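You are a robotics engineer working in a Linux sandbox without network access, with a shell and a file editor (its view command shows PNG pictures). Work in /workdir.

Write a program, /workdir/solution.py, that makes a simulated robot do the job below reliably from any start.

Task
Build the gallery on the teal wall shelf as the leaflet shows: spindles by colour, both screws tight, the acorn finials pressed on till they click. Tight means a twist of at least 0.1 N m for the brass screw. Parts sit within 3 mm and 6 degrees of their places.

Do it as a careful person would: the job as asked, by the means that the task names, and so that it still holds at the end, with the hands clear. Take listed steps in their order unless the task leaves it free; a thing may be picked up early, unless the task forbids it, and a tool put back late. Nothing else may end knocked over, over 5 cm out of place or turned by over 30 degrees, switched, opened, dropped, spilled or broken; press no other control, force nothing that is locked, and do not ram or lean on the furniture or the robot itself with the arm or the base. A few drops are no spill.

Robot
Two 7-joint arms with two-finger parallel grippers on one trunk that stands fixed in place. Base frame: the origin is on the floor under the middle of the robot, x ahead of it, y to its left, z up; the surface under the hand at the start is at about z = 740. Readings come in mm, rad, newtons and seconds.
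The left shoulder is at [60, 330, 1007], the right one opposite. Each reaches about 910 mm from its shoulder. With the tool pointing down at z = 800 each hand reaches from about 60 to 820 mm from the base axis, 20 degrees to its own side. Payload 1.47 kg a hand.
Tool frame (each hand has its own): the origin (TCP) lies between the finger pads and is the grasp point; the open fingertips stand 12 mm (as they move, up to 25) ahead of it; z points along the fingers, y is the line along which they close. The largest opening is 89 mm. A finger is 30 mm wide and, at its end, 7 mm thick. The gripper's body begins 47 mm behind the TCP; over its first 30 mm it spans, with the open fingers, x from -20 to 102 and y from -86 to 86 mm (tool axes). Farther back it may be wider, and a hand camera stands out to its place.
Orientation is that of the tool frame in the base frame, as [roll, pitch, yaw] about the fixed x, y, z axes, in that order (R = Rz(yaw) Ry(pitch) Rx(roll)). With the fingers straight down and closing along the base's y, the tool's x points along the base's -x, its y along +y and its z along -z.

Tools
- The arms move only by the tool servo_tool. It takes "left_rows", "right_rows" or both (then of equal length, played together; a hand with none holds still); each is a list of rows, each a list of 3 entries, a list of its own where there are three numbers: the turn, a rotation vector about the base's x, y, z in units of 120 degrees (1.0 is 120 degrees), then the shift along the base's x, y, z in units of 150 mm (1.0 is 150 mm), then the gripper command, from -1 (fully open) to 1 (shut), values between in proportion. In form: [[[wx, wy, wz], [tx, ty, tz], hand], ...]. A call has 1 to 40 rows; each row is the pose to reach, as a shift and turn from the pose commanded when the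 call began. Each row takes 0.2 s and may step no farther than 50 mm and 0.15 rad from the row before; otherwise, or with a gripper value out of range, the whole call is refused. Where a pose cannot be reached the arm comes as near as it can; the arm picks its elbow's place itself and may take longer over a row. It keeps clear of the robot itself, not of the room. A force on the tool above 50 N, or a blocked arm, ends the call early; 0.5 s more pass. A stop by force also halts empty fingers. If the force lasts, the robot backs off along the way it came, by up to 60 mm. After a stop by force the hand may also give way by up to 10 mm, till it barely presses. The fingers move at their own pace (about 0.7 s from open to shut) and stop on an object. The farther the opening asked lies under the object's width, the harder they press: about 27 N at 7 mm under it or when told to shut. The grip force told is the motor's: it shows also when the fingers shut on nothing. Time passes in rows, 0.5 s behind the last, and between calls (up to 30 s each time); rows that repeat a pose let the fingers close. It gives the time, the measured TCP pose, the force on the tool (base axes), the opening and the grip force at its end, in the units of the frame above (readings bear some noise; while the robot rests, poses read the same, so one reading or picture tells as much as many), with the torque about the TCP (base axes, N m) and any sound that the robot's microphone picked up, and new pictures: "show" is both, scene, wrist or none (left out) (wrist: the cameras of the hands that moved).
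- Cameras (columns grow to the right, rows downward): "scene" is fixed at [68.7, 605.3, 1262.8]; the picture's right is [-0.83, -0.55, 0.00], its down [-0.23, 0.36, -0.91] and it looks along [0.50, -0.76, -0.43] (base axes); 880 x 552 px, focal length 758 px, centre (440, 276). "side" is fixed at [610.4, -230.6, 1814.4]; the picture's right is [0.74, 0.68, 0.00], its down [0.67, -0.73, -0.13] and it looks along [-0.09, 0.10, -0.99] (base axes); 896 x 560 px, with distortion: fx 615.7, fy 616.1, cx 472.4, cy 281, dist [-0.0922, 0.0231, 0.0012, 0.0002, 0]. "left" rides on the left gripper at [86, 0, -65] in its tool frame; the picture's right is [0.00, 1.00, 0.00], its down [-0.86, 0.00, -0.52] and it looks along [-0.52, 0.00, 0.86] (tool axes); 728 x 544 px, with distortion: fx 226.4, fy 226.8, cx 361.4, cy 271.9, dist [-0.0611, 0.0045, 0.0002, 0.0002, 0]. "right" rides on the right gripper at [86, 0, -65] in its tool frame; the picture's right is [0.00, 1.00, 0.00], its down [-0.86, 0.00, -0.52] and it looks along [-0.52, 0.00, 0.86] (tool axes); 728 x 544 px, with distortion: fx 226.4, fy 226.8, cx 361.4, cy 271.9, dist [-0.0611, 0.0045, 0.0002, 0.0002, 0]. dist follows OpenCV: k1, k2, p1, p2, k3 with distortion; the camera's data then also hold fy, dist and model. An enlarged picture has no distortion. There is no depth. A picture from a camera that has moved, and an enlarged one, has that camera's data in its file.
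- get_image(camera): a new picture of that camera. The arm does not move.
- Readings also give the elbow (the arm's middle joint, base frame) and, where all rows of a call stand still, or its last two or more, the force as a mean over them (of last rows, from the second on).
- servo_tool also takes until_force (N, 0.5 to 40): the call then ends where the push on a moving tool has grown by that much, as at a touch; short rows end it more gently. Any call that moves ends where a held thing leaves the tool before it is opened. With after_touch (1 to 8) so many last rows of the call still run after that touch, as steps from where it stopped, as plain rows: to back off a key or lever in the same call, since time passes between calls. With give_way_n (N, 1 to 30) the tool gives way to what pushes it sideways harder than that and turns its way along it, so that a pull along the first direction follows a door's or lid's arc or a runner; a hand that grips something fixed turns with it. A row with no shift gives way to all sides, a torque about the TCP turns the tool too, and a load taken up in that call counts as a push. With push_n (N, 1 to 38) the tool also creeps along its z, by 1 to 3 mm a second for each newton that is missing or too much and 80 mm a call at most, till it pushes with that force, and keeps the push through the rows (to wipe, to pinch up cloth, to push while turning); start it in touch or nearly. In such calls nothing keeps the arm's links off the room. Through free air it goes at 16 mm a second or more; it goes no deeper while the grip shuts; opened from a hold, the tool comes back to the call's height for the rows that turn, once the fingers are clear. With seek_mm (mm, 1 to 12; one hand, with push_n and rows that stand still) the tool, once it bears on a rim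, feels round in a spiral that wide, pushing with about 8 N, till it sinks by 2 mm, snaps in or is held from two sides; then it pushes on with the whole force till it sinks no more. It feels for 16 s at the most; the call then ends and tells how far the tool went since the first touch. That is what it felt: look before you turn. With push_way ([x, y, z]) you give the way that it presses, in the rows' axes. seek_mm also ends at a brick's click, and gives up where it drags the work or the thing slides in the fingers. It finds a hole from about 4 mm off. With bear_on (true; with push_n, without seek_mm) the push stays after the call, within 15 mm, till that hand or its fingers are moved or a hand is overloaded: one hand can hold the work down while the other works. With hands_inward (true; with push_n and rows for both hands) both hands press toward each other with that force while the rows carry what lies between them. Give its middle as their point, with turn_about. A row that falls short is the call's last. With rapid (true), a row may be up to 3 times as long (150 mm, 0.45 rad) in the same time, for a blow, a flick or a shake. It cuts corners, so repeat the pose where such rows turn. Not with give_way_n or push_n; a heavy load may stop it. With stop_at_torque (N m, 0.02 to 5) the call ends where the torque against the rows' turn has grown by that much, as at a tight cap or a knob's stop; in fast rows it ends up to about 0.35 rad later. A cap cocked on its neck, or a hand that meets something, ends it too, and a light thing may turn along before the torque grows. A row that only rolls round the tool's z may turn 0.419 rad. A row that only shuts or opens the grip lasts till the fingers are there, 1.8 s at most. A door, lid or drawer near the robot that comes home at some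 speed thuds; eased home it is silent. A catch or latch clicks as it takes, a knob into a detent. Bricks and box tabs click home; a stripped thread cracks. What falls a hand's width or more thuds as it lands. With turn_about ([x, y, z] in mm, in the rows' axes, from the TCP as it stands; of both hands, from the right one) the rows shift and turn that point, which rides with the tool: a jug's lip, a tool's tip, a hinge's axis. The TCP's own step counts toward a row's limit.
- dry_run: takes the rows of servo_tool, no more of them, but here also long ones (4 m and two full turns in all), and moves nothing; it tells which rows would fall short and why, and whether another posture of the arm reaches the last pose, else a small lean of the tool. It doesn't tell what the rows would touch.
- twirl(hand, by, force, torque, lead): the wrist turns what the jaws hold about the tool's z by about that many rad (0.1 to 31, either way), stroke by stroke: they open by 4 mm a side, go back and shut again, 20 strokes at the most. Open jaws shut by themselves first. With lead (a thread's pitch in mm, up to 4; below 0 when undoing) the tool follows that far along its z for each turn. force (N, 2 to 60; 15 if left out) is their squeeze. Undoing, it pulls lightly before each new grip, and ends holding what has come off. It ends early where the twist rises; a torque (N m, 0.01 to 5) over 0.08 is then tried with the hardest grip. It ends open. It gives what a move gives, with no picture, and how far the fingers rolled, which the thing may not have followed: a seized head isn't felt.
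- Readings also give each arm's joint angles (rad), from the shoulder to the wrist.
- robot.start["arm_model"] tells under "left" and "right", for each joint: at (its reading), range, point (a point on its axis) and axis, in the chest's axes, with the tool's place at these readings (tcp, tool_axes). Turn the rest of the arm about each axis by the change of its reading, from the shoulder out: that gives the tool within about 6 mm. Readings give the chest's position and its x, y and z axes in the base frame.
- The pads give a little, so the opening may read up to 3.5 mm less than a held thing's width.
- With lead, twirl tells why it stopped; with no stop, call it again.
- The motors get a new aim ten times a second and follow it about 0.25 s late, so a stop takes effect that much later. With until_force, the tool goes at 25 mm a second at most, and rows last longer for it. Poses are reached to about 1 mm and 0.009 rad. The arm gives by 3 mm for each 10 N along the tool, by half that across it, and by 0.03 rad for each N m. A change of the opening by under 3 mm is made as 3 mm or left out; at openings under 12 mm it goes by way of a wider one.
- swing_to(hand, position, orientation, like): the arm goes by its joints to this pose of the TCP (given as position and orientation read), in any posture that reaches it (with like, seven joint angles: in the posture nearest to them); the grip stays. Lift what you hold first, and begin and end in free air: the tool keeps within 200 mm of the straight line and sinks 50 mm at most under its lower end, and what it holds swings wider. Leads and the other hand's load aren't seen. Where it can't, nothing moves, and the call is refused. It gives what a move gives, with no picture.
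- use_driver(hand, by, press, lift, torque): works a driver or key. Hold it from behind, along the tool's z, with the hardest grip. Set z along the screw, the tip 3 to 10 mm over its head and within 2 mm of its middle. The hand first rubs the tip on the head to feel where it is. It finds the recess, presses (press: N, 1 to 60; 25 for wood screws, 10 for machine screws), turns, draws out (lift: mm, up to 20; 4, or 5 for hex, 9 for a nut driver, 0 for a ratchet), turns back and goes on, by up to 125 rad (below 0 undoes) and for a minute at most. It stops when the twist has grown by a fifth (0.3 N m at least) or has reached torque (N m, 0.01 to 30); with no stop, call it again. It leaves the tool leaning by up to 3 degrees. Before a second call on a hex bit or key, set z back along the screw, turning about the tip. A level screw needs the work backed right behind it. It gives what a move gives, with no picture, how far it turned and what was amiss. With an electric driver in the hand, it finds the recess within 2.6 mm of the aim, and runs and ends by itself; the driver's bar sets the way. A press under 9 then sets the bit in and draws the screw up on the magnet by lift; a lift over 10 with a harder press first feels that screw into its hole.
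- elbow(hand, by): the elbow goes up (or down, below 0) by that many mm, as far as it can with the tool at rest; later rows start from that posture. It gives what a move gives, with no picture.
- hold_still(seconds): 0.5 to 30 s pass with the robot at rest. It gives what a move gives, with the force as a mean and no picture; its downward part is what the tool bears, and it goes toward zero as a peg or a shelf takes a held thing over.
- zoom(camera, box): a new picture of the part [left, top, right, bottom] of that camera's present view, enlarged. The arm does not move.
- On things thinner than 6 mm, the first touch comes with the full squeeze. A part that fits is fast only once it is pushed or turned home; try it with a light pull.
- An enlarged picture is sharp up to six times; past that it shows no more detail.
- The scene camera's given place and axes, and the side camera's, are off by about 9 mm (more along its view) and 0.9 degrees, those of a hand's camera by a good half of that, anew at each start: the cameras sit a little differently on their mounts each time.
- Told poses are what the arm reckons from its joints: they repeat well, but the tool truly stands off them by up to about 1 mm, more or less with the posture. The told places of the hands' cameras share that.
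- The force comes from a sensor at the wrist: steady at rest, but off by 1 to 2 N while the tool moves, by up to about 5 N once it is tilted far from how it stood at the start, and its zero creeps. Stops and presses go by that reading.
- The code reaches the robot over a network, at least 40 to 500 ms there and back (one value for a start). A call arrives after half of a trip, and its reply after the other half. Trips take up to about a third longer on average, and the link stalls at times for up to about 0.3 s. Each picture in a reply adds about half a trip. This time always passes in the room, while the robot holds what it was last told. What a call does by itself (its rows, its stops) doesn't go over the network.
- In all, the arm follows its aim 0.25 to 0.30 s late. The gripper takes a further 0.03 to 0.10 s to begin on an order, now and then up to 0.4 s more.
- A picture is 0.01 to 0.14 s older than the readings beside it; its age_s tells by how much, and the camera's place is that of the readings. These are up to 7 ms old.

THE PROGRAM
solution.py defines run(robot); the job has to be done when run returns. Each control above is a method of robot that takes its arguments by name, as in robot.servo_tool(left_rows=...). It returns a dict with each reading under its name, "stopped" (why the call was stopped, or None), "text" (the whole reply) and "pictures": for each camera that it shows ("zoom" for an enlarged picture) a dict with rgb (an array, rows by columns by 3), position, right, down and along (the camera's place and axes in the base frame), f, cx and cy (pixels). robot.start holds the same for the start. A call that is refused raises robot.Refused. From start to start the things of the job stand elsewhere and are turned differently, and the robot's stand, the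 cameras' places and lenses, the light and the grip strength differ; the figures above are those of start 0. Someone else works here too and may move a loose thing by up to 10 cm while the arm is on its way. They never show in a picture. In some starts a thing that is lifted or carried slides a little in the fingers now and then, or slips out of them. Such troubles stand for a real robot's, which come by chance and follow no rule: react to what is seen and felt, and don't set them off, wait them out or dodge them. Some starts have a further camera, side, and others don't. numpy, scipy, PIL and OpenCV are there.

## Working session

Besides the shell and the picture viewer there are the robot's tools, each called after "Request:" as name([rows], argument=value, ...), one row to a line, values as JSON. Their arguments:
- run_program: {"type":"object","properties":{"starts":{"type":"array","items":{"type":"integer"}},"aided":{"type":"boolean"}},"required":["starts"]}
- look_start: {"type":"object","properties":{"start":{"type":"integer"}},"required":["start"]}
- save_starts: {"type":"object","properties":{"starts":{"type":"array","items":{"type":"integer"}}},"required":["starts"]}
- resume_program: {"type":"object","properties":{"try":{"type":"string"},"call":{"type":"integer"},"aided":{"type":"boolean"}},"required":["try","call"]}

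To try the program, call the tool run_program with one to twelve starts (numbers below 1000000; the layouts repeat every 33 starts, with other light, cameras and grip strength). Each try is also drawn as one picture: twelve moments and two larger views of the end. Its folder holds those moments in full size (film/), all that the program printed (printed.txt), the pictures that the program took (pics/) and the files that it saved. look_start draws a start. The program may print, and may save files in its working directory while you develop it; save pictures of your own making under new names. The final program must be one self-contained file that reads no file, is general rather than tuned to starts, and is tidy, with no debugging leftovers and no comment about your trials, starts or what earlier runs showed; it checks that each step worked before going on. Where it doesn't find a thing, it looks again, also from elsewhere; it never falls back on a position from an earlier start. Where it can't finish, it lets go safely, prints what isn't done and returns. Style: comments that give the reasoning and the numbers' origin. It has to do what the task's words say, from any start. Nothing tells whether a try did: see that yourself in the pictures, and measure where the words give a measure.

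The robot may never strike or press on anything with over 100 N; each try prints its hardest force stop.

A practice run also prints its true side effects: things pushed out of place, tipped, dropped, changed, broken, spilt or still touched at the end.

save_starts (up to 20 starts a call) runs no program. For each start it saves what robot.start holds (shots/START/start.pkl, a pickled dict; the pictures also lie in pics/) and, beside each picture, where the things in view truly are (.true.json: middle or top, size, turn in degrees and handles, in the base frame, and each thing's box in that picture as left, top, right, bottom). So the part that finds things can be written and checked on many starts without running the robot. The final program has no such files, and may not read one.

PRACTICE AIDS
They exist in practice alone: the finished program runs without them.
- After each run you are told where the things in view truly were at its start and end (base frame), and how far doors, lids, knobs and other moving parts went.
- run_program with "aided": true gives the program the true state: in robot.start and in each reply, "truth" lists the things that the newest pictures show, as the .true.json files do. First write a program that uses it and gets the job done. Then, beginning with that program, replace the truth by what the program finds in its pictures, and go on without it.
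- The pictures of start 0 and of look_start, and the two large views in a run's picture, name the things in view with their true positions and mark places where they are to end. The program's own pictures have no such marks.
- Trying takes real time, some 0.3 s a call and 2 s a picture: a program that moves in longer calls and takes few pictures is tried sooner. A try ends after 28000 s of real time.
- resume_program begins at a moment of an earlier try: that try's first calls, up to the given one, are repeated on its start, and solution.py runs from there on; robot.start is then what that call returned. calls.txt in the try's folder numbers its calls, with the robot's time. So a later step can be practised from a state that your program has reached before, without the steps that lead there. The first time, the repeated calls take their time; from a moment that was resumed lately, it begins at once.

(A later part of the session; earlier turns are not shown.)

```bash
cd /workdir; cat src/c_vision.py src/d_arm.py
```

```text
# ---------------------------------------------------------------------------------------------
# Vision: pictures, and fitting a shape's edges to them
# ---------------------------------------------------------------------------------------------

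TABLE_GUESS = 740.0  # the height given for the work surface, used until the shelf has been touched


def camera_pose(picture):
    axes = np.stack([picture["right"], picture["down"], picture["along"]], 1)
    return frame(Rotation.from_matrix(axes).as_matrix(), picture["position"])


def to_lab(rgb):
    return cv2.cvtColor(rgb.astype(np.float32) / 255, cv2.COLOR_RGB2Lab)


def log_tone(rgb):
    """Logarithms of red over green, blue over green, and green. Shade leaves the first two as they are."""
    logs = np.log(rgb.astype(np.float32) + 4)
    return np.stack([logs[..., 0] - logs[..., 1], logs[..., 2] - logs[..., 1], logs[..., 1]], -1)


def white_balance(rgb):
    """Gains that make this picture grey on the whole, as the room, the table and the hand are."""
    red, blue, _ = np.median(log_tone(rgb), (0, 1))
    gains = np.exp([-red, 0, -blue])
    return gains / gains.min()


def likeness(tone, colour):
    """How well tones fit a colour, from 0 to 1; the colour is a middle tone and its spread."""
    middle, spread = np.float32(colour)
    return np.exp(-(((tone - middle) / spread) ** 2).sum(-1))


def sample(image, pixels):
    pixels = pixels.astype(np.float32)
    return cv2.remap(image, pixels[..., 0], pixels[..., 1], cv2.INTER_LINEAR, borderMode=cv2.BORDER_REPLICATE)


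class View:
    """An enlarged (so undistorted) picture of a hand camera, with the hand as it stood."""

    def __init__(self, picture, arm):
        self.rgb, self.f = np.minimum(picture["rgb"] * arm.mount.gains, 255).astype(np.uint8), picture["f"]
        self.centre = np.array([picture["cx"], picture["cy"]]) - 0.5
        self.size = np.array(self.rgb.shape[1::-1])
        self.mount = arm.mount
        self.told, self.told_tool = camera_pose(picture), arm.told_pose
        self.opening = arm.opening
        self.lab = cv2.GaussianBlur(to_lab(self.rgb), (0, 0), 0.8)

    def tone(self):
        """The picture's log tones, the third being by how much a small patch outshines what is around it."""
        tone = log_tone(cv2.GaussianBlur(self.rgb, (0, 0), 1.0))
        side = int(45 * self.f / max(self.eye[2] - TABLE_GUESS, 60))  # 45 mm is wider than any small part
        tone[..., 2] = np.minimum(cv2.morphologyEx(tone[..., 2].copy(), cv2.MORPH_TOPHAT, np.ones((side, side))), 0.4)
        return tone

    @property
    def pose(self):
        return shifted(self.told, self.mount.offset) @ self.mount.correction

    @property
    def tool(self):
        return shifted(self.told_tool, self.mount.offset)

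    @property
    def eye(self):
        return self.pose[:3, 3]

    @property
    def hand(self):
        plates, links = finger_solids(self.opening)
        return (plates.grown(0.4) + links.grown(1) + box((-21, 28), (-54, 54), (-120, -45))).moved(self.tool)

    def project(self, points):
        local = apply(inverse(self.pose), points)
        return local[..., :2] / np.maximum(local[..., 2:], 1) * self.f + self.centre

    def shows(self, points, border=4):
        pixels = self.project(points)
        return ((pixels > border) & (pixels < self.size - 1 - border)).all(-1)

    def onto(self, pixels, height):
        """Where the rays through these pixels come down to that height."""
        rays = np.c_[(pixels - self.centre) / self.f, np.ones(len(pixels))] @ self.pose[:3, :3].T
        return self.eye + rays * (height - self.eye[2]) / np.minimum(rays[:, 2:], -0.01)

    def scale(self, point):
        """Pixels to a millimetre at that point."""
        return self.f / max((point - self.eye) @ self.pose[:3, 2], 1)

    def outline(self, shape, pose, others=Solids()):
        """The shape's edges that this picture shows: points and tangents in the base frame, and their rows."""
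        seen = shape.edges_seen_from(apply(inverse(pose), self.eye))
        seen = seen[self.shows(apply(pose, seen[:, :3]))]
        points = apply(pose, seen[:, :3])
        keep = ~(self.hand + others).hide(points + unit(self.eye - points), self.eye)
        return points[keep], seen[keep, 3:6] @ pose[:3, :3].T, seen[keep]

    def match(self, points, tangents, reach):
        """Looks across each piece of edge, `reach` mm to each side, for the picture's edge.

        Gives for each piece how its image moves across the edge as the point moves (px per mm), how
        far off the picture's edge lies (px), its contrast and the piece's length (px).
        """
        pixels = self.project(points)
        along = self.project(points + tangents / 2) - self.project(points - tangents / 2)
        length, along = np.linalg.norm(along, axis=1), unit(along)
        across = along @ [[0, 1], [-1, 0]]
        slope = np.stack([((self.project(points + 0.01 * e) - pixels) * across).sum(1) * 100 for e in np.eye(3)], 1)
        span = max(2.0, reach * self.scale(points.mean(0)))
        steps = np.arange(-np.ceil(span) - 1.5, np.ceil(span) + 1.6, 0.5)
        line = pixels[:, None] + steps[:, None] * across[:, None]
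        colours = sum(sample(self.lab, line + k * along[:, None]) for k in (-2, -1, 0, 1, 2)) / 5
        # Colour counts for more than lightness, which shadows and highlights change as well.
        contrast = np.linalg.norm((colours[:, 4:] - colours[:, :-4]) * (1, 1.5, 1.5), axis=2)
        steps, rows = steps[2:-2], np.arange(len(points))
        before, here, after = contrast[:, :-2], contrast[:, 1:-1], contrast[:, 2:]
        merit = np.sqrt(here) * ((here >= before) & (here > after)) * np.exp(-(steps[1:-1] / span) ** 2)
        best = merit.argmax(1)
        before, here, after = before[rows, best], here[rows, best], after[rows, best]
        offset = steps[1:-1][best] + 0.25 * (before - after) / np.minimum(before - 2 * here + after, -1e-6)
        found = merit[rows, best] > 0
        return slope, np.where(found, offset, span), np.where(found, here, 0), length


EDGE_CONTRAST = 2.5  # Lab units over two pixels; grain and wood figure stay under it
MODEL_ERROR = 0.25  # how far a piece of edge may lie off its model, however sharp the picture


def edge_weights(contrast, length):
    return np.clip(contrast / EDGE_CONTRAST - 0.7, 0, 1) * np.minimum(length / 4, 1)


def robust_step(jacobian, offsets, weights, tolerance, prior):
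    """One Gauss-Newton step in units of the prior's spread; edges beyond the tolerance fade out."""
    step = np.zeros(len(prior))
    for _ in range(5):
        w = weights / (1 + ((offsets - jacobian @ step) / tolerance) ** 2) ** 2
        step = np.linalg.solve(jacobian.T @ (jacobian * w[:, None]) + np.eye(len(prior)),
                               jacobian.T @ (w * offsets) - prior)
    return step


def fit(shape, guess, views, spread, reach=2.0, axes=np.eye(3), others=Solids(), pivot=None):
    """The pose near the guess at which the shape's edges meet the pictures' edges.

    `spread` says how far the guess may be off: three shifts and three turns along `axes`.
    """
    spread, state, pose = np.array(spread, float), np.zeros(6), guess
    pivot = apply(guess, shape.middle) if pivot is None else pivot
    for span in reach * np.array([1, 0.7, 0.5, 0.35, 0.25, 0.2]):
        rows = []
        for view in views:
            points, tangents, _ = view.outline(shape, pose, others)
            if len(points) > 5:
                slope, offsets, contrast, length = view.match(points, tangents, span)
                lever = np.cross(points - pivot - axes @ (state * spread)[:3], slope)
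                tolerance = np.full(len(points), max(0.8, 0.5 * span * view.scale(pivot)))
                weights = edge_weights(contrast, length) / (1 + (MODEL_ERROR * view.scale(pivot)) ** 2)
                rows.append((np.hstack([slope @ axes, lever @ axes]) * spread, offsets, weights, tolerance))
        if not rows:
            break
        state += robust_step(*map(np.concatenate, zip(*rows)), state)
        change = state * spread
        pose = shifted(turned(guess, axes @ change[3:], pivot), axes @ change[:3])
    return pose


def agreement(shape, pose, views, others=Solids(), tolerance=0.35):
    """The share of the shape's edges that the pictures bear out, and those edges' length in mm.

    An edge between two faces of one colour counts if it shows, but is not missed if it doesn't.
    """
    good = total = 0.0
    for view in views:
        points, tangents, seen = view.outline(shape, pose, others)
        if len(points) > 5:
            scale = view.scale(points.mean(0))
            _, offsets, contrast, length = view.match(points, tangents, 2 * tolerance)
            credit = (np.abs(offsets) < max(1.2, tolerance * scale)) * np.clip(contrast / EDGE_CONTRAST - 0.8, 0, 1)
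            good += (length * credit).sum() / scale
            total += (length * np.maximum(credit, shape.stand_out(seen, apply(inverse(pose), view.eye)))).sum() / scale
    return good / max(total, 1e-6), total


class Plan:
    """Pictures laid flat on a level plane, where moving a thing only shifts its outline.

    One picture shows a whole thing as its camera sees it. Several agree only about what lies in the plane.
    """

    def __init__(self, views, centre, half, step, skip=Solids()):
        self.views, self.centre, self.step = views, np.array(centre, float), step
        self.eye = views[0].eye if len(views) == 1 else self.centre + 1e5 * UP
        self.count = int(half / step)
        ticks = np.arange(-self.count, self.count + 1) * step
        self.grid = self.centre + np.stack(np.meshgrid(ticks, ticks, [0.0], indexing="ij"), -1)[:, :, 0]
        wanted = skip.distance(self.grid.reshape(-1, 3)).reshape(self.grid.shape[:2]) > 0
        self.shown = [view.shows(self.grid) & wanted for view in views]
        self.likenesses = {}

    def flat(self, view, image):
        blur = 0.4 * self.step * view.scale(self.centre)
        return sample(cv2.GaussianBlur(image, (0, 0), blur) if blur > 1 else image, view.project(self.grid))

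    def strength(self):
        """For eight directions: how clear an edge of that direction is at or next to each cell, 0 to 1."""
        best = np.zeros((8,) + self.grid.shape[:2], np.float32)
        for view, shown in zip(self.views, self.shown):
            lab = self.flat(view, view.lab) * np.float32([1, 1.5, 1.5])
            dx, dy = cv2.Sobel(lab, -1, 0, 1) / 4, cv2.Sobel(lab, -1, 1, 0) / 4
            xx, xy, yy = (dx * dx).sum(2), (dx * dy).sum(2), (dy * dy).sum(2)
            angle = np.float32(np.arange(8) * np.pi / 8)[:, None, None]
            power = np.sqrt(np.maximum(xx * np.cos(angle) ** 2 + xy * np.sin(2 * angle) + yy * np.sin(angle) ** 2, 0))
            best = np.maximum(best, (power - 1.5 * np.roll(power, 4, 0) - 1) * shown)
        return np.stack([cv2.dilate(clear / (clear + 5), np.ones((2, 2))) for clear in best])

    def likeness(self, colour):
        if colour not in self.likenesses:
            self.likenesses[colour] = np.max([likeness(self.flat(view, view.tone), colour) * shown
                                              for view, shown in zip(self.views, self.shown)], 0)
        return self.likenesses[colour]

    def cells(self, points):
        flat = self.eye + (points - self.eye) * (self.centre[2] - self.eye[2]) / np.minimum(points[:, 2:] - self.eye[2], -1)
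        return (flat - self.centre)[:, :2] / self.step + self.count

    def in_plane(self, points):
        return np.abs(points[:, 2] - self.centre[2]) < (np.inf if len(self.views) == 1 else 16)

    def gather(self, maps, cells, r):
        """The mean of the maps at their cells, for each shift of all the cells by up to r."""
        total = np.zeros((2 * r + 1, 2 * r + 1), np.float32)
        inside = (np.abs(np.round(cells) - self.count) <= self.count - r).all(1).tolist()
        for values, (i, j) in itertools.compress(zip(maps, np.round(cells).astype(int).tolist()), inside):
            total += values[i - r:i + r + 1, j - r:j + r + 1]
        return total / max(len(cells), 1)

    def slide(self, shape, pose, radius, colour=None, pieces=64):
        """Slides the shape by up to `radius` to where its edges and colour fit best; gives the fit and the pose."""
        seen = shape.edges_seen_from(apply(inverse(pose), self.eye))
        seen = seen[self.in_plane(apply(pose, seen[:, :3]))]
        points, tangents = apply(pose, seen[:, :3]), seen[:, 3:6] @ pose[:3, :3].T
        ways = self.cells(points + tangents / 2) - self.cells(points - tangents / 2)
        lengths = np.cumsum(np.linalg.norm(ways, axis=1))
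        chosen = np.searchsorted(lengths, (np.arange(pieces) + 0.5) / pieces * lengths[-1])
        directions = np.round(np.arctan2(ways[chosen, 1], ways[chosen, 0]) / (np.pi / 8) + 4).astype(int) % 8
        r = int(radius / self.step)
        total = self.gather([self.strength[k] for k in directions], self.cells(points[chosen]) + 0.5, r)
        if colour is not None:
            core = apply(pose, shape.core)
            core = core[self.in_plane(core)]
            total *= 0.2 + 0.8 * self.gather(itertools.repeat(self.likeness(colour)), self.cells(core), r)
        i, j = np.unravel_index(total.argmax(), total.shape)
        gain = self.step * (self.eye[2] - points[:, 2].mean()) / (self.eye[2] - self.centre[2])
        return float(total[i, j]), shifted(pose, gain * np.array([i - r, j - r, 0]))

    def search(self, shape, guesses, radius, colour=None, pieces=64):
        """Slides each guess; gives their fits and poses, the best first."""
        return sorted((self.slide(shape, guess, radius, colour, pieces) for guess in guesses), key=lambda found: -found[0])


def blobs(mask):
    """The connected patches of a mask as arrays of cell indices, the largest first."""
    count, labels, stats, _ = cv2.connectedComponentsWithStats(mask.astype(np.uint8))
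    found = []
    for k in 1 + np.argsort(-stats[1:, 4]):
        left, top, width, height, _ = stats[k]
        found.append(np.argwhere(labels[top:top + height, left:left + width] == k) + (top, left))
    return found


# ---------------------------------------------------------------------------------------------
# The arms
# ---------------------------------------------------------------------------------------------

# The links with all joints at 0 and the joints' ranges, from robot.start["arm_model"].
UPPER_ARM, FOREARM, WRIST = np.array([[52.5, 0, 293.0], [-77.5, 0, 342.5], [-76.0, 0, 246.8]])
JOINT_LOW = np.array([-3.054, -2.024, -3.054, -0.052, -3.054, -1.658, -3.054])
JOINT_HIGH = np.array([3.054, 2.059, 3.054, 3.159, 3.054, 3.106, 3.054])
STRETCHED = np.arctan2(52.5, 293.0) + np.arctan2(77.5, 342.5)  # the elbow joint with the arm straight
FULL_OPENING = 88.8


class Mount:
    """One hand's calibration: its camera's error, the arm's against the other arm, and the colour gains."""
< truncated lines 294-337 >
...robot.start["pictures"][name]
        self.mount = Mount(white_balance(self.lens["rgb"]))
        self.reading = robot.start
        self.aim = self.told_pose  # the pose last commanded, from which servo rows count
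        self.grip = FULL_OPENING  # the opening last commanded
        self.load = np.zeros((0, 3))  # points of what the hand holds, in the tool frame
        self.camera = inverse(self.told_pose) @ camera_pose(self.lens)

    # ----- readings

    def value(self, what):
        return np.array(self.reading[f"{self.name}_{what}"], float)

    @property
    def told_pose(self):
        return frame(Rotation.from_euler("xyz", self.value("orientation")).as_matrix(), self.value("position"))

    @property
    def pose(self):
        return shifted(self.told_pose, self.mount.offset)

    @property
    def joints(self):
        return self.value("joint angles")

    @property
    def opening(self):
        return float(self.value("gripper_width"))

    # ----- kinematics

    def forward(self, q):
        """The tool's pose at these joint angles, and the places of elbow and wrist."""
        s = -self.side
        upper = rz(s * q[0]) @ ry(q[1]) @ rz(s * q[2])
        fore = upper @ ry(q[3])
        last = fore @ rz(s * q[4]) @ ry(q[5])
        elbow = self.shoulder + self.mount.offset + upper @ UPPER_ARM
        wrist = elbow + fore @ FOREARM
        return frame(last @ rz(s * q[6] + np.pi), wrist + last @ WRIST), elbow, wrist

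    def postures(self, pose):
        """Joint angles that reach the pose, in closed form for each of many angles of the last joint."""
        s = -self.side
        q7 = np.linspace(JOINT_LOW[6], JOINT_HIGH[6], 120)
        last = pose[:3, :3] @ rz(-np.pi - s * q7)
        reach = pose[:3, 3] - last @ WRIST - self.shoulder - self.mount.offset
        a, b = np.linalg.norm(UPPER_ARM), np.linalg.norm(FOREARM)
        bend = ((reach ** 2).sum(1) - a * a - b * b) / (2 * a * b)
        q4 = np.arccos(np.clip(bend, -1, 1)) + STRETCHED
        seen = ry(-q4) @ UPPER_ARM + FOREARM  # shoulder to wrist, in the forearm's frame
        # The forearm lies square to joint 6, at a known angle to the line from shoulder to wrist.
        hinge = last[:, :, 1]
        flat = reach - hinge * (reach * hinge).sum(1, keepdims=True)
        cos = seen[:, 2] / np.linalg.norm(flat, axis=1)
        ok = (np.abs(bend) < 1) & (np.abs(cos) < 1)
        q4, q7, last, reach, seen, hinge, flat, cos = (v[ok] for v in (q4, q7, last, reach, seen, hinge, flat, cos))
        found = []
        for swivel in (1, -1):
            z = unit(flat) * cos[:, None] + swivel * np.cross(hinge, unit(flat)) * np.sqrt(1 - cos ** 2)[:, None]
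            x = (reach - seen[:, 2:] * z) / seen[:, :1]
            fore = np.stack([x, np.cross(z, x), z], -1)
            upper, wrist = fore @ ry(-q4), fore.transpose(0, 2, 1) @ last
            q5, q6 = np.arctan2(-wrist[:, 0, 1], wrist[:, 1, 1]), np.arctan2(-wrist[:, 2, 0], wrist[:, 2, 2])
            for lean in (1, -1):
                q1 = np.arctan2(lean * upper[:, 1, 2], lean * upper[:, 0, 2])
                q2 = lean * np.arccos(np.clip(upper[:, 2, 2], -1, 1))
                q3 = np.arctan2(lean * upper[:, 2, 1], -lean * upper[:, 2, 0])
                found.append(np.stack([s * q1, q2, s * q3, q4, s * q5, q6, q7], 1))
        found = np.concatenate(found)
        return found[((found > JOINT_LOW + 0.06) & (found < JOINT_HIGH - 0.06)).all(1)]

    @staticmethod
    def strain(q):
        """How awkward postures are: elbow swung out or low, arm stretched or folded, joints near their ends."""
        q = np.atleast_2d(q)
        ends = np.maximum(0.35 - np.minimum(q - JOINT_LOW, JOINT_HIGH - q), 0).sum(1)
        return (0.6 * np.abs(q[:, 2]) + 0.25 * np.abs(q[:, 4]) + 0.5 * np.maximum(np.abs(q[:, 0]) - 1.0, 0) + 6 * ends
                + 4 * np.maximum(STRETCHED + 0.5 - q[:, 3], 0) + 0.5 * np.maximum(1.9 - q[:, 3], 0)
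                + 3 * np.maximum(-0.5 - q[:, 5], 0))

    def posture(self, pose, near=None, pull=0.15):
        """The easiest posture for the pose and its cost; `pull` is the price of a radian away from `near`."""
        q = self.postures(pose)
        if not len(q):
            return None, np.inf
        cost = self.strain(q)
        if near is not None:
            cost = cost + pull * np.linalg.norm(q - near, axis=1)
        return q[cost.argmin()], float(cost.min())

    def link_room(self, q, solids):
        """Room about the forearm and wrist (50 mm in radius), also from the hand's own camera."""
        pose, elbow, wrist = self.forward(q)
        share = np.linspace(0, 1, 9)[:, None]
        forearm = elbow + share * (wrist - elbow)
        points = np.vstack([forearm, wrist + share[::2] * (apply(pose, (0, 0, -230)) - wrist)])
        to_camera = np.linalg.norm(forearm - apply(pose, (94, 0, -79)), axis=1).min() - 75
        return min(float(solids.distance(points).min()) - 55, to_camera)

    # ----- moves

    def call(self, control, **arguments):
        try:
            self.reading = {**self.reading, **getattr(self.robot, control)(**arguments)}
        except self.robot.Refused as refusal:
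            raise Trouble(f"{control} was refused: {refusal}") from None
        return self.reading

    def servo(self, poses, **options):
        """Leads the tool through the poses, one a row; tells whether something ended the call early."""
        rows = []
        for pose in poses:
            told = shifted(pose, -self.mount.offset)
            rows.append([(turn_between(self.aim, told) / (120 * DEG)).tolist(),
                         ((told[:3, 3] - self.aim[:3, 3]) / 150).tolist(), 1 - 2 * self.grip / FULL_OPENING])
        stopped = self.call("servo_tool", **{f"{self.name}_rows": rows}, **options)["stopped"]
        self.aim = self.told_pose if stopped or "push_n" in options else told
        return bool(stopped)

    @property
    def aimed(self):
        return shifted(self.aim, self.mount.offset)

    def line(self, goal, step=35.0, **options):
        """A straight move with `step` mm a row; tells whether it was ended early."""
        start = self.aimed
        count = np.ceil(max(np.linalg.norm(goal[:3, 3] - start[:3, 3]) / step,
                            np.linalg.norm(turn_between(start, goal)) / 0.13, 1))
        count = int(min(count, 40))
        return self.servo([blend(start, goal, (i + 1) / count) for i in range(count)], **options)

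    def move(self, goal, step=35.0, **options):
        """A straight move that has to arrive."""
        stopped = self.line(goal, step, **options)
        miss = np.linalg.norm(self.pose[:3, 3] - goal[:3, 3]) + 100 * np.linalg.norm(turn_between(self.pose, goal))
        if stopped or miss > 5:
            self.aim = self.told_pose
            raise Trouble(f"the {self.name} hand did not arrive: {self.reading['stopped'] or 'out of reach'}")

        self.grip = float(np.clip(opening, 0, FULL_OPENING))
        self.servo([self.aimed])

    def swing(self, goal, q):
        told = shifted(goal, -self.mount.offset)
        self.call("swing_to", hand=self.name, position=told[:3, 3].tolist(), like=q.tolist(),
                  orientation=Rotation.from_matrix(told[:3, :3]).as_euler("xyz").tolist())
        self.aim = told
        if self.reading["stopped"]:
            self.aim = self.told_pose
            raise Trouble(f"the {self.name} arm was stopped: {self.reading['stopped']}")

    def room(self, pose, solids):
        """The room of the hand and of its load at this pose."""
        opening = self.opening if len(self.load) else self.grip
        return min(hand_room(pose, opening, solids), float(solids.distance(apply(pose, self.load)).min(initial=1e4)))

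    def line_is_clear(self, start, goal, solids, margin):
        """Whether a straight move keeps the margin, or at least the room that its tighter end has."""
        count = int(max(np.linalg.norm(goal[:3, 3] - start[:3, 3]) / 12,
                        np.linalg.norm(turn_between(start, goal)) / 0.1)) + 2
        rooms = [self.room(blend(start, goal, share), solids) for share in np.linspace(0, 1, count)]
        return min(rooms) >= min(margin, rooms[0] - 0.5, rooms[-1] - 0.5)

    def follow(self, start, goal, q):
        """The posture in which a straight move from posture q ends, or None if the arm cannot make it."""
        count = int(max(np.linalg.norm(goal[:3, 3] - start[:3, 3]) / 40,
                        np.linalg.norm(turn_between(start, goal)) / 0.2)) + 2
        for share in np.linspace(0, 1, count)[1:]:
            options = self.postures(blend(start, goal, share))
            if not len(options):
                return None
            # With the upper arm near upright, joints 1 and 3 can stand in for each other.
            change = options - q
            size = np.abs(change[:, [1, 3, 5, 6]]).sum(1) + np.abs(change[:, 0] + change[:, 2]) + 0.3 * np.abs(change[:, 2])
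            if size.min() > 1.3:
                return None
            q = options[size.argmin()]
        return q

    def raised(self, pose, q, level):
        """The pose lifted to that level, drawn in toward the shoulder as far as reach demands."""
        if pose[2, 3] >= level:
            return pose, q
        inward = unit((self.shoulder - pose[:3, 3]) * (1, 1, 0))
        for draw in (0, 20, 45, 80):
            high = shifted(pose, (level - pose[2, 3]) * UP + draw * inward)
            q_high = self.follow(pose, high, q)
            if q_high is not None and (q_high[3] > STRETCHED + 0.25 or draw == 80):
                return high, q_high
        return None, None

    def swings(self, q_start, q_end):
        """Postures along a joint move, so close that swing_to's own limits leave each leg as it is."""
        path = np.array([self.forward(q)[0][:3, 3] for q in np.linspace(q_start, q_end, 9)])
        bulge = np.linalg.norm(path - np.linspace(path[0], path[-1], 9), axis=1).max()
        if bulge < 120 and path[:, 2].min() > min(path[0, 2], path[-1, 2]) - 30:
            return [q_end]
        middle = (q_start + q_end) / 2
        return self.swings(q_start, middle) + self.swings(middle, q_end)

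    def travel(self, goal, q_goal, solids, margin=14.0):
        """Goes to a pose in free air: straight if that is short and clear, else up, by the joints, and down."""
        start, q_start = self.aimed, self.joints
        if np.linalg.norm(turn_between(start, goal)) < 0.8 and np.linalg.norm(goal[:3, 3] - start[:3, 3]) < 200:
            q = self.follow(start, goal, q_start)
            if (q is not None and self.strain(q)[0] < self.strain(q_goal)[0] + 0.7
                    and self.line_is_clear(start, goal, solids, margin)):
                return self.move(goal)
        lowest = min(start[2, 3], goal[2, 3])
        for level in lowest + np.array([0, 25, 50, 80, 110, 150, 200, 260]):
            (up, q_up), (over, q_over) = self.raised(start, q_start, level), self.raised(goal, q_goal, level)
            if up is None or over is None:
                continue
            path = np.linspace(q_up, q_over, int(np.abs(q_over - q_up).max() / 0.05) + 3)
            if (all(self.room(self.forward(q)[0], solids) > margin and self.link_room(q, solids) > 0 for q in path)
                    and self.line_is_clear(start, up, solids, 4) and self.line_is_clear(over, goal, solids, 4)):
                if up is not start:
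                    self.move(up)
                for q in self.swings(q_up, q_over):
                    self.swing(self.forward(q)[0], q)
                if over is not goal:
                    self.move(goal)
                return None
        raise Trouble(f"no free way for the {self.name} hand")

    # ----- the camera

    def eye_pose(self, pose):
        return pose @ self.camera @ self.mount.correction

    def look(self, points):
        """An enlarged picture that takes in these points, as far as the camera's field allows."""
        local = apply(inverse(self.eye_pose(self.pose)), points)
        flat = np.clip(local[:, :2] / np.maximum(local[:, 2:], 1), -1.8, 1.8)
        square = (flat ** 2).sum(1, keepdims=True)
        k1, k2 = self.lens["dist"][:2] if self.lens.get("dist") is not None else (0, 0)
        pixels = flat * (1 + k1 * square + k2 * square ** 2) * self.lens["f"] + (self.lens["cx"], self.lens["cy"])
        size = np.array(self.lens["rgb"].shape[1::-1], float)
        low, high = np.clip(pixels.min(0), 0, size), np.clip(pixels.max(0), 0, size)
        half = size / 2 * np.clip(((high - low) / size).max(), 1 / 6, 1)  # six times is the last sharp step
        middle = np.clip((low + high) / 2, half, size - half)
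        reply = self.call("zoom", camera=self.name, box=np.r_[middle - half, middle + half].tolist())
        return View(reply["pictures"]["zoom"], self)

    def look_at(self, centre, radius):
        return self.look(centre + radius * np.vstack([self.eye_pose(self.pose)[:3, :2].T * s for s in (1, -1)]))

    def lookout(self, eye, target, solids, yaws=np.arange(24) * 15 * DEG, near=None):
        """The easiest pose, and posture, that has the camera at `eye` and the target clear of the fingers."""
        options = []
        for yaw, off_axis in itertools.product(yaws, (12 * DEG, 0.0, 24 * DEG)):
            # The fingers come into the picture 10 degrees below its middle, so the target goes above that.
            along = unit(target - eye)
            right = unit(np.cross(along, -(rz(yaw) @ EX)) * -1)
            camera = frame(np.stack([right, np.cross(along, right), along], 1) @ turn(-off_axis * EX), eye)
            pose = camera @ inverse(self.camera @ self.mount.correction)
            q, cost = self.posture(pose, self.joints if near is None else near, pull=0.35)
            if q is not None:
                options.append((cost + 2 * abs(off_axis - 12 * DEG), pose, q))
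        for _, pose, q in sorted(options, key=lambda option: option[0]):
            if self.room(pose, solids) > 15 and self.link_room(q, solids) > 0:
                return pose, q
        return None, None

    def look_from_above(self, target, height, solids, **options):
        """Brings the camera over the target, or as nearly so as the arm can."""
        inward = unit((self.shoulder - target) * (1, 1, 0))
        for lean, rise in itertools.product((0, 0.15, 0.3, 0.5), (1, 1.3)):
            pose, q = self.lookout(target + rise * height * (UP + lean * inward), target, solids, **options)
            if pose is not None:
                return self.travel(pose, q, solids)
        raise Trouble(f"the {self.name} camera cannot get over that place")

    def park(self, solids):
        """Out to its own side, clear of the other arm and of the work."""
        pose = frame(tool_axes(self.side * 60 * DEG), self.shoulder + (230, self.side * 290, 20))
        if np.linalg.norm(self.pose[:3, 3] - pose[:3, 3]) > 30:
            self.travel(pose, self.posture(pose)[0], solids)
```

```bash
cd /workdir; sed -n 12,66p src/d_arm.py; cat src/e_calib.py; cat src/f_world.py
```

```text
FULL_OPENING = 88.8


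class Mount:
    """One hand's calibration: its camera's error, the arm's against the other arm, and the colour gains."""

    def __init__(self, gains):
        self.correction, self.offset, self.gains = np.eye(4), np.zeros(3), gains


_hand_points = {}


def hand_points(opening):
    """Points all over the hand (tool frame), and the gap that each is to keep from other things.

    The finger plates must work right down on a surface, so they are modelled closely, round corners
    and all; the rest is known less well and keeps more room.
    """
    key = round(opening)
    if key not in _hand_points:
        plates, links = finger_solids(opening)
        fine = plates.skin(4.1)
        corner = np.array([FINGER_HALF_WIDTH, finger_tip(opening)]) - FINGER_CORNER
        beyond = np.stack([np.abs(fine[:, 0]), fine[:, 2]], 1) - corner
        sharp = (beyond > 0).all(1)
        fine[sharp, 0] -= 0.3 * FINGER_CORNER * np.sign(fine[sharp, 0])
        fine[sharp, 2] -= 0.3 * FINGER_CORNER
        groups = [(fine, 0.0), (links.skin(8), 2.0), (HAND_BODY.skin(14), 5.0)]
        _hand_points[key] = (np.concatenate([g for g, _ in groups]),
                             np.concatenate([np.full(len(g), gap) for g, gap in groups]))
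    return _hand_points[key]


def hand_room(pose, opening, solids):
    """How much room the hand has at this pose, beyond the gaps it should keep."""
    points, gaps = hand_points(opening)
    near = solids.near(apply(pose, (20, 0, -90)), 190)
    return float((near.distance(apply(pose, points)) - gaps).min())


class Arm:
    """One arm: its kinematics, its moves and its camera. Poses are in the frame common to both arms."""

    def __init__(self, robot, name):
        self.robot, self.name = robot, name
        self.side = 1 if name == "left" else -1
        self.shoulder = np.array(robot.start["arm_model"][name]["point"][0]) + robot.start["chest position"]
        self.lens = robot.start["pictures"][name]
        self.mount = Mount(white_balance(self.lens["rgb"]))
        self.reading = robot.start
        self.aim = self.told_pose  # the pose last commanded, from which servo rows count
        self.grip = FULL_OPENING  # the opening last commanded
        self.load = np.zeros((0, 3))  # points of what the hand holds, in the tool frame
        self.camera = inverse(self.told_pose) @ camera_pose(self.lens)


# ---------------------------------------------------------------------------------------------
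# Finding the shelf and calibrating on it
# ---------------------------------------------------------------------------------------------

TEAL = (-0.73, 0.07, 0.0), (0.25, 0.2, 1.5)


def unknown_ground(top=TABLE_GUESS + 120):
    """Stands in for the table and all that is on it while nothing has been seen yet."""
    return box((250, 1500), (-1500, 1500), (top - 200, top))


def find_shelf(view):
    """A first pose of the shelf: the largest teal patch, then the best place for its edges there."""
    height = TABLE_GUESS + BOARD_THICKNESS + SHELF_HEIGHT
    plan = Plan([view], (view.eye[0] + 100, view.eye[1], height), 500, 4)
    patches = blobs(plan.likeness(TEAL) > 0.2)
    if not patches or len(patches[0]) * plan.step ** 2 < 15000:  # its top face is 35000 square mm
        return None
    (x, y), (a, b), angle = cv2.minAreaRect(plan.grid[tuple(patches[0].T)][:, :2].astype(np.float32))
    plan = Plan([view], (x, y, height), 290, 1.5)
    guesses = [frame(rz(angle * DEG + (a > b) * np.pi / 2 + flip + twist), (x, y, height)) @ frame(origin=(-32, 0, 0))
               for flip in (0, np.pi) for twist in np.arange(-6, 6.1, 1) * DEG]
    score, pose = plan.search(SHELF, guesses, 60, pieces=200)[0]
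    return pose if score > 0.25 else None


def leaning_pose(arm, tip, back, solids):
    """The most upright pose, and its posture, whose z axis points at `tip` from `back` mm away."""
    yaw = azimuth(tip - arm.shoulder)
    for tilt in np.arange(0, 41, 5) * DEG:
        axes = tool_axes(yaw, tilt)
        pose = frame(axes, tip - back * axes[:, 2])
        q, _ = arm.posture(pose)
        if q is not None and q[3] > STRETCHED + 0.3 and arm.link_room(q, solids) > 0:
            return pose, q
    raise Trouble(f"the shelf is out of the {arm.name} hand's reach")


def fingertip_height(pose, opening):
    """The height of the fingers' lowest point, for one pose or many."""
    x, y, z, height = np.moveaxis(pose[..., 2, :], -1, 0)
    sideways = (FINGER_HALF_WIDTH - FINGER_CORNER) * np.abs(x) + (opening / 2 + 7) * np.abs(y)
    return height + (finger_tip(opening) - FINGER_CORNER) * z - FINGER_CORNER - sideways


def sightings(views, shelf):
    """For each view that shows the shelf well: the view, points of the shelf's edges, and their pixels."""
    pivot, found = shelf[:3, 3], []
    guesses = [turned(shelf, twist * UP, pivot) @ frame(origin=(0, 0, lift))
               for twist in np.arange(-3, 3.1, 1) * DEG for lift in (-7, 0, 7)]
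    for view in views:
        _, pose = Plan([view], pivot, 270, 1.2).search(SHELF, guesses, 35, pieces=200)[0]
        for reach in (4, 2):
            pose = fit(SHELF, pose, [view], (10, 10, 10, 0.03, 0.03, 0.03), reach)
        share, length = agreement(SHELF, pose, [view])
        if share > 0.6 and length > 400:
            points = view.outline(SHELF, pose)[0][::5]
            found.append((view, apply(inverse(pose), points), view.project(points)))
    return found


def solve_mount(rolled, others, shelf):
    """Fits the camera's correction and the shelf's place to sightings of the shelf.

    The `rolled` ones differ by a roll of the hand only, so they share the arm's error. They leave
    two things open: the camera's place along the tool, which the shelf's given height settles, and
    its turn about the tool, which the `others` settle; each of those has an error of its own.
    """
    mount, pivot = rolled[0][0].mount, shelf[:3, 3]
    spread = np.r_[6, 6, 6, 0.012, 0.012, 0.012, 20, 20, 0.05, np.tile([0.7, 0.7, 0.7, 0.002, 0.002, 0.002], len(others))]

    def misfit(state):
        x = state * spread
        mount.correction = frame(turn(x[3:6]), x[:3])
        errors = np.vstack([np.zeros((len(rolled), 6)), x[9:].reshape(-1, 6)])
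        pose, parts = placed(x), [state]
        for (view, points, pixels), error in zip(rolled + others, errors):
            seen = view.project(apply(shifted(turned(pose, error[3:], view.eye), error[:3]), points))
            parts.append((seen - pixels).ravel() * 4 / np.sqrt(len(points)))  # a whole fit is good to 1/4 px
        return np.concatenate(parts)

    def placed(x):
        return shifted(turned(shelf, x[8] * UP, pivot), np.r_[x[6:8], 0])

    state = least_squares(misfit, np.zeros(len(spread))).x
    if np.sum(misfit(state) ** 2) > 400:
        raise Trouble("the calibration does not fit its own pictures")
    return placed(state * spread)


def calibrate(arm, shelf):
    """Calibrates a hand's camera on the shelf and gives the shelf's pose as this arm reckons it.

    Rolling the last joint alone swings the camera round the tool's axis and leaves the rest of the
    arm, and so its error, as it is. A touch with the fingertips adds the height.
    """
    ground = unknown_ground(shelf[2, 3] + 75)
    nearer_end = np.sign((arm.shoulder - shelf[:3, 3]) @ shelf[:3, 1])
    _, q = leaning_pose(arm, apply(shelf, (10, 66 * nearer_end, 0)), 150, ground)
    rolls, views = [-2.3, -0.77, 0.77, 2.3], []
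    for roll in rolls[::1 if arm.joints[6] < 0 else -1]:
        q = np.r_[q[:6], roll]
        pose = arm.forward(q)[0]
        arm.swing(pose, q) if views else arm.travel(pose, q, ground, margin=5)
        views.append(arm.look(apply(shelf, SHELF.points * (1.3, 1.15, 1))))
    rolled = sightings(views, shelf)
    if len(rolled) < 3:
        raise Trouble("the shelf was not seen well enough to calibrate on it")
    shelf = solve_mount(rolled, [], shelf)

    # Between the holes and the backboard the top face is flat, and no loose part can stand there.
    arm.grip = 20.0
    pose, q = leaning_pose(arm, apply(shelf, (28, 66 * nearer_end, 0)), 25, Solids())
    pose = shifted(pose, (shelf[2, 3] - fingertip_height(pose, arm.grip)) * UP)
    high, q = arm.raised(pose, q, pose[2, 3] + 110)
    arm.travel(high, q, ground, margin=5)
    arm.move(shifted(pose, 14 * UP))
    if not arm.line(shifted(pose, -14 * UP), 3, until_force=3):
        raise Trouble("the fingertips did not find the shelf's top")
    shelf = shifted(shelf, (fingertip_height(arm.pose, arm.opening) - shelf[2, 3]) * UP)
    arm.grip = FULL_OPENING
    arm.move(high)

    views = []
    for end in (-0.6 * nearer_end, nearer_end):
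        arm.look_from_above(apply(shelf, (-20, 150 * end, 0)), 270, ground)
        views.append(arm.look(apply(shelf, SHELF.points * (1.2, 1.1, 1))))
    return solve_mount(rolled, sightings(views, shelf), shelf)


# ---------------------------------------------------------------------------------------------
# What is where
# ---------------------------------------------------------------------------------------------

class Kind:
    """A sort of thing: its shape, its colour, how many there are, and how it can rest.

    `rests` gives in degrees each tilt, and the turn about the vertical after which it looks the same again.
    """

    def __init__(self, name, shape, colour, count, rests):
        self.name, self.shape, self.colour, self.count = name, shape, colour, count
        self.rests = [(tilt * DEG, period * DEG) for tilt, period in rests.items()]

    def resting(self, tilt, yaw, place):
        """The pose with the thing's middle over the place and its lowest point at the place's height."""
        pose = frame(rz(yaw) @ ry(tilt))
        middle, lowest = apply(pose, self.shape.middle), apply(pose, self.shape.points)[:, 2].min()
        return shifted(pose, place - np.r_[middle[:2], lowest])


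# Colours are log tones after the white balance, as a middle and a spread, read off the parts under
# many lights. The ferrule also rests aslant on the board's edge.
CREAM = (0.02, -0.11, 0.4), (0.08, 0.13, 0.27)
WHITE = (-0.02, 0.04, 0.4), (0.1, 0.15, 0.2)
FERRULES = Kind("ferrule", FERRULE, WHITE, 5, {0: 1, 90: 180, 37: 360})
POSTS = Kind("post", POST, CREAM, 2, {0: 90, 90: 360})
FINIALS = Kind("finial", FINIAL, CREAM, 2, {0: 1, 95: 360, 68: 360, 122: 360})
SCREWS = Kind("screw", SCREW, ((0.22, -1.0, 0), (0.17, 0.52, 9)), 2, {0: 1, 83: 360, 60: 360, 106: 360})
BLUE = Kind("blue spindle", SPINDLE, ((-0.12, 0.32, 0), (0.17, 0.19, 9)), 2, {0: 1, 90: 360})
ORANGE = Kind("orange spindle", SPINDLE, ((0.52, -0.35, 0), (0.16, 0.15, 9)), 2, {0: 1, 90: 360})
YELLOW = Kind("yellow spindle", SPINDLE, ((0.2, -0.92, 0), (0.13, 0.4, 9)), 1, {0: 1, 90: 360})
SMALL_KINDS = (POSTS, BLUE, ORANGE, YELLOW, FERRULES, FINIALS, SCREWS)
RAILS = Kind("rail", RAIL, ((0.28, -0.4, 0), (0.09, 0.14, 9)), 1, {0: 180})
DRIVERS = Kind("screwdriver", DRIVER, None, 1, {90: 360})
LEAFLETS = Kind("leaflet", LEAFLET, None, 1, {30: 360})
LONG_KINDS = (RAILS, DRIVERS, LEAFLETS)
POSSIBLE, SURE = 0.5, 2.0  # merits: a part well seen rates 3 to 7, chance likenesses in wood and shadow under 1.5
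NUDGE = 120.0  # someone else may move a thing by 100 mm


class Thing:
    def __init__(self, kind, pose):
        self.kind, self.shape, self.pose = kind, kind.shape, pose
        self.share = self.merit = 0.0  # how well the pictures bear it out
        self.seat = None  # where it has been built in
        self.set_aside = False  # whether it has been put down on a spare spot

    @property
    def middle(self):
        return apply(self.pose, self.shape.middle)

    @property
    def solids(self):
        return self.shape.solids.moved(self.pose)


class World:
    """The table, the board, the shelf and the things about them, as far as the pictures have shown them."""

    def __init__(self, shelf):
        self.shelf, self.board, self.things = shelf, None, []
        self.board_top = shelf[2, 3] - SHELF_HEIGHT
        self.table = self.board_top - BOARD_THICKNESS

    @property
    def fixed(self):
        table = box((250, 1500), (-1500, 1500), (self.table - 200, self.table))
        return table + BOARD.solids.moved(self.board) + SHELF.solids.moved(self.shelf)

    def solids(self, *without):
        return sum((thing.solids for thing in self.things if thing not in without), self.fixed)

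    def loose(self, kind):
        return [thing for thing in self.things if thing.kind is kind and thing.seat is None]

    def beyond_board(self, point):
        """How far outside the board's edge the point lies; below 0 over the board."""
        return float((np.abs(apply(inverse(self.board), point)[:2]) - BOARD.high[:2]).max())

    def floors(self, kind, tilt, point):
        """The heights on which a thing with its middle about there could rest at that tilt."""
        beyond, slack = self.beyond_board(point), 0.7 * kind.shape.radius
        if abs(np.sin(2 * tilt)) > 0.4:  # aslant: leaning on the board's edge, its lower end on the table
            return [self.table] if -slack < beyond < 2 * slack else []
        floors = [self.table] * (beyond > -slack) + [self.board_top] * (beyond < slack)
        if tilt > 0 or kind.shape in (FERRULE, FINIAL):  # the others stand only in the holes of blocks and shelf
            fixed = self.fixed
            over = (np.abs(fixed.local(point[None])[:, 0, :2]) < fixed.halves[:, :2]).all(1)
            tops = (fixed.poses[:, 2, 3] + fixed.halves[:, 2])[over]
            floors += [top for top in tops if self.board_top + 5 < top < self.board_top + 30]
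        return floors

    def can_rest(self, thing):
        """Whether the pose is a possible one: not inside the board, nor hanging in the air beside it."""
        points = apply(thing.pose, thing.shape.points)
        if points[:, 2].min() > self.table + 5:
            return self.beyond_board(thing.middle) < 4
        gap = BOARD.solids.moved(self.board).distance(points).min()
        aslant = abs(thing.pose[2, 2] * np.linalg.norm(thing.pose[2, :2])) > 0.2
        return -3.5 < gap < (3.5 if aslant else np.inf)

    @staticmethod
    def spread(thing):
        """How far a first guess at a resting thing may be off: little in height and tilt, unless it leans."""
        aslant = abs(thing.pose[2, 2] * np.linalg.norm(thing.pose[2, :2])) > 0.2 and thing.kind is not LEAFLETS
        return (4, 4, 0.6, 0.1, 0.1, 0.3) if aslant else (4, 4, 0.15, 0.005, 0.005, 0.3)

    def find_board(self, views):
        centre = shifted(self.shelf, -SHELF_HEIGHT * UP)
        guesses = [centre @ frame(rz(yaw), (0, 0, -BOARD_THICKNESS)) for yaw in np.arange(-10, 10.1, 0.5) * DEG]
        _, pose = Plan(views, centre[:3, 3], 560, 3).search(BOARD, guesses, 100, pieces=200)[0]
        for reach in (5, 2):
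            pose = fit(BOARD, pose, views, (5, 5, 0.01, 1e-4, 1e-4, 0.02), reach)
        if agreement(BOARD, pose, views, tolerance=1.5)[0] < 0.4:
            raise Trouble("the board was not seen")
        self.board = pose

    def judge(self, thing, views, reach=2.5):
        """Fits the thing to the views and rates it by how much of its outline fits and by its colour."""
        others = self.solids(thing).near(thing.middle, thing.shape.radius + 100)
        thing.pose = fit(thing.shape, thing.pose, views, self.spread(thing), reach, others=others)
        thing.share, length = agreement(thing.shape, thing.pose, views, others, tolerance=0.5)
        colour = max(self.colour_fit(thing.kind, thing.pose, views, others), 0)
        thing.merit = max(thing.share - 0.45, 0) * np.sqrt(min(length, 150)) * colour ** 0.7
        thing.debug = thing.share, length, colour
        return thing

    @staticmethod
    def colour_fit(kind, pose, views, others):
        """How well the thing has its colour, less a penalty where that colour goes on beyond its outline."""
        if kind.colour is None:
            return 1.0
        core, fits = apply(pose, kind.shape.core), []
        for view in views:
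            shown = core[view.shows(core) & ~(view.hand + others).hide(core, view.eye)]
            if len(shown) > 3:
                inside = likeness(sample(view.tone, view.project(shown)[None])[0], kind.colour)
                pixels = view.project(apply(pose, kind.shape.points))
                ways = rz(np.arange(32) * np.pi / 16)[:, :2, 0]
                halo = pixels[(pixels @ ways.T).argmax(0)] + 3 * view.scale(core[0]) * ways
                halo = np.vstack([halo + share * (np.roll(halo, 1, 0) - halo) for share in (0, 0.25, 0.5, 0.75)])
                lengths = np.tile(np.linalg.norm(halo[:32] - np.roll(halo[:32], 1, 0), axis=1), 4)
                outside = np.average(likeness(sample(view.tone, halo[None])[0], kind.colour), weights=lengths)
                fits.append(np.percentile(inside, 65) - 2 * outside)
        return max(fits, default=0.0)

    def seeds(self, view, kind):
        """Pixels about which the picture has a patch of this kind's colour."""
        scale = view.f / (view.eye[2] - self.board_top)
        patch = cv2.GaussianBlur(likeness(view.tone, kind.colour), (0, 0), 3 * scale)
        peaks = (patch >= cv2.dilate(patch, np.ones((int(20 * scale),) * 2))) & (patch > 0.27)
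        return np.argwhere(peaks)[:, ::-1].astype(float)

    def identify(self, view, pixel, kinds):
        """The thing of one of these kinds that best explains the picture about that pixel, if any does."""
        trials = []
        for kind in kinds:
            shape, radius = kind.shape, 0.8 * kind.shape.radius
            for tilt, period in kind.rests:
                rise = apply(kind.resting(tilt, 0, np.zeros(3)), shape.middle)[2]
                for floor in self.floors(kind, tilt, view.onto(pixel[None], self.board_top + rise)[0]):
                    centre = view.onto(pixel[None], floor + rise)[0]
                    plan = Plan([view], centre, radius + 1.3 * shape.radius, 1.0)
                    if plan.strength.max((1, 2)).min() < 0.3:  # every part has clear edges in most directions
                        continue
                    first = kind.resting(tilt, 0, centre - rise * UP)
                    guesses = [turned(first, yaw * UP, centre) for yaw in np.arange(0, period, 4 / min(shape.radius, 30))]
                    found = [(score, Thing(kind, pose)) for score, pose in plan.search(shape, guesses, radius, kind.colour)]
                    found = [(score, thing) for score, thing in found[:12] if score > 0.15 and self.can_rest(thing)]
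                    other_way = [f for f in found if f[1].pose[:2, 2] @ found[0][1].pose[:2, 2] < 0]
                    trials += found[:1] + other_way[:1]
        judged = [self.judge(thing, [view]) for _, thing in sorted(trials, key=lambda trial: -trial[0])[:6]]
        return max(filter(self.can_rest, judged), key=lambda thing: thing.merit, default=None)

    def find_small(self, views, doubtful=()):
        """Adds the small things that the views show and that are not known for sure yet."""
        seeds = []
        for view, kind in itertools.product(views, SMALL_KINDS):
            pixels = self.seeds(view, kind)
            for pixel, point in zip(pixels, view.onto(pixels, self.board_top)):
                seeds.append((angle_between(view.eye - point, UP), view, pixel, point, kind))
        tried, doubtful = [], list(doubtful)
        for _, view, pixel, point, kind in sorted(seeds, key=lambda seed: seed[0]):  # steep sights first
            known = sum((thing.solids.grown(3) for thing in self.things), view.hand)
            if known.hide(point[None] - 5 * unit(view.eye - point), view.eye)[0]:
                continue
            if any(other is view and np.linalg.norm(point - place) < 8 for other, place in tried):
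                continue
            tried.append((view, point))
            near = {seed[4].colour for seed in seeds if seed[1] is view and np.linalg.norm(seed[3] - point) < 12}
            if near & {CREAM, WHITE}:  # the light can make either look like the other
                near |= {CREAM, WHITE}
            thing = self.identify(view, pixel, [k for k in SMALL_KINDS if k.colour in near])
            if thing is not None and thing.merit > POSSIBLE and self.has_room_for(thing):
                (self.things if thing.merit > SURE else doubtful).append(thing)
        for thing in sorted(doubtful, key=lambda thing: -thing.merit):
            if sum(other.kind is thing.kind for other in self.things) < thing.kind.count and self.has_room_for(thing):
                self.things.append(thing)

    def has_room_for(self, thing):
        core = apply(thing.pose, thing.shape.core)
        return all((other.solids.distance(core) < 0).mean() < 0.15 for other in self.things)

    def find_long(self, kind, views, centre, radius):
        """Looks for one of the long things within the radius of that place; it replaces the one known."""
        floor = self.table if kind is LEAFLETS else self.board_top
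        place = np.r_[centre[:2], floor]
        (tilt, period), = kind.rests
        yaws = np.arange(0, period, 3.5 / kind.shape.radius)
        if kind is LEAFLETS:  # it faces the robot, and the board's long edges must not pass for its foot
            plan = Plan(views, place, radius + kind.shape.radius, 2.5, BOARD.solids.moved(self.board).grown(8))
            yaws = yaws[yaws < np.pi / 2] - np.pi / 4
        else:
            plan = Plan(views, place + 16 * UP, radius + kind.shape.radius, 2.5)
        found = plan.search(kind.shape, [kind.resting(tilt, yaw, place) for yaw in yaws], radius, kind.colour)
        old = self.loose(kind)
        self.things = [thing for thing in self.things if thing not in old]
        best = max((self.judge(self.judge(Thing(kind, pose), views, 5), views) for _, pose in found[:3]),
                   key=lambda thing: thing.share)
        self.things += [best] if best.share > 0.5 else old

    def in_sight(self, thing, view):
        """The share of the thing that lies in the picture with nothing known in front of it."""
        core = apply(thing.pose, thing.shape.core)
        core = core[self.fixed.distance(core) > 0]
        return float((view.shows(core, 12) & ~(view.hand + self.solids(thing)).hide(core, view.eye)).mean())

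    def observe(self, views):
        """Checks the loose things that these views take in, and adds what is new in them."""
        doubtful = []
        for thing in [thing for thing in self.things if thing.seat is None]:
            sights = [self.in_sight(thing, view) for view in views]
            if thing.kind in LONG_KINDS:
                if max(sights) > 0.3 and self.judge(thing, views).share < 0.5:
                    self.find_long(thing.kind, views, thing.middle, NUDGE)
            elif max(sights) > 0.85 and self.judge(thing, [views[np.argmax(sights)]], 4).merit < SURE:
                self.things.remove(thing)
                doubtful += [thing] if thing.merit > POSSIBLE else []
        self.find_small(views, doubtful)
```

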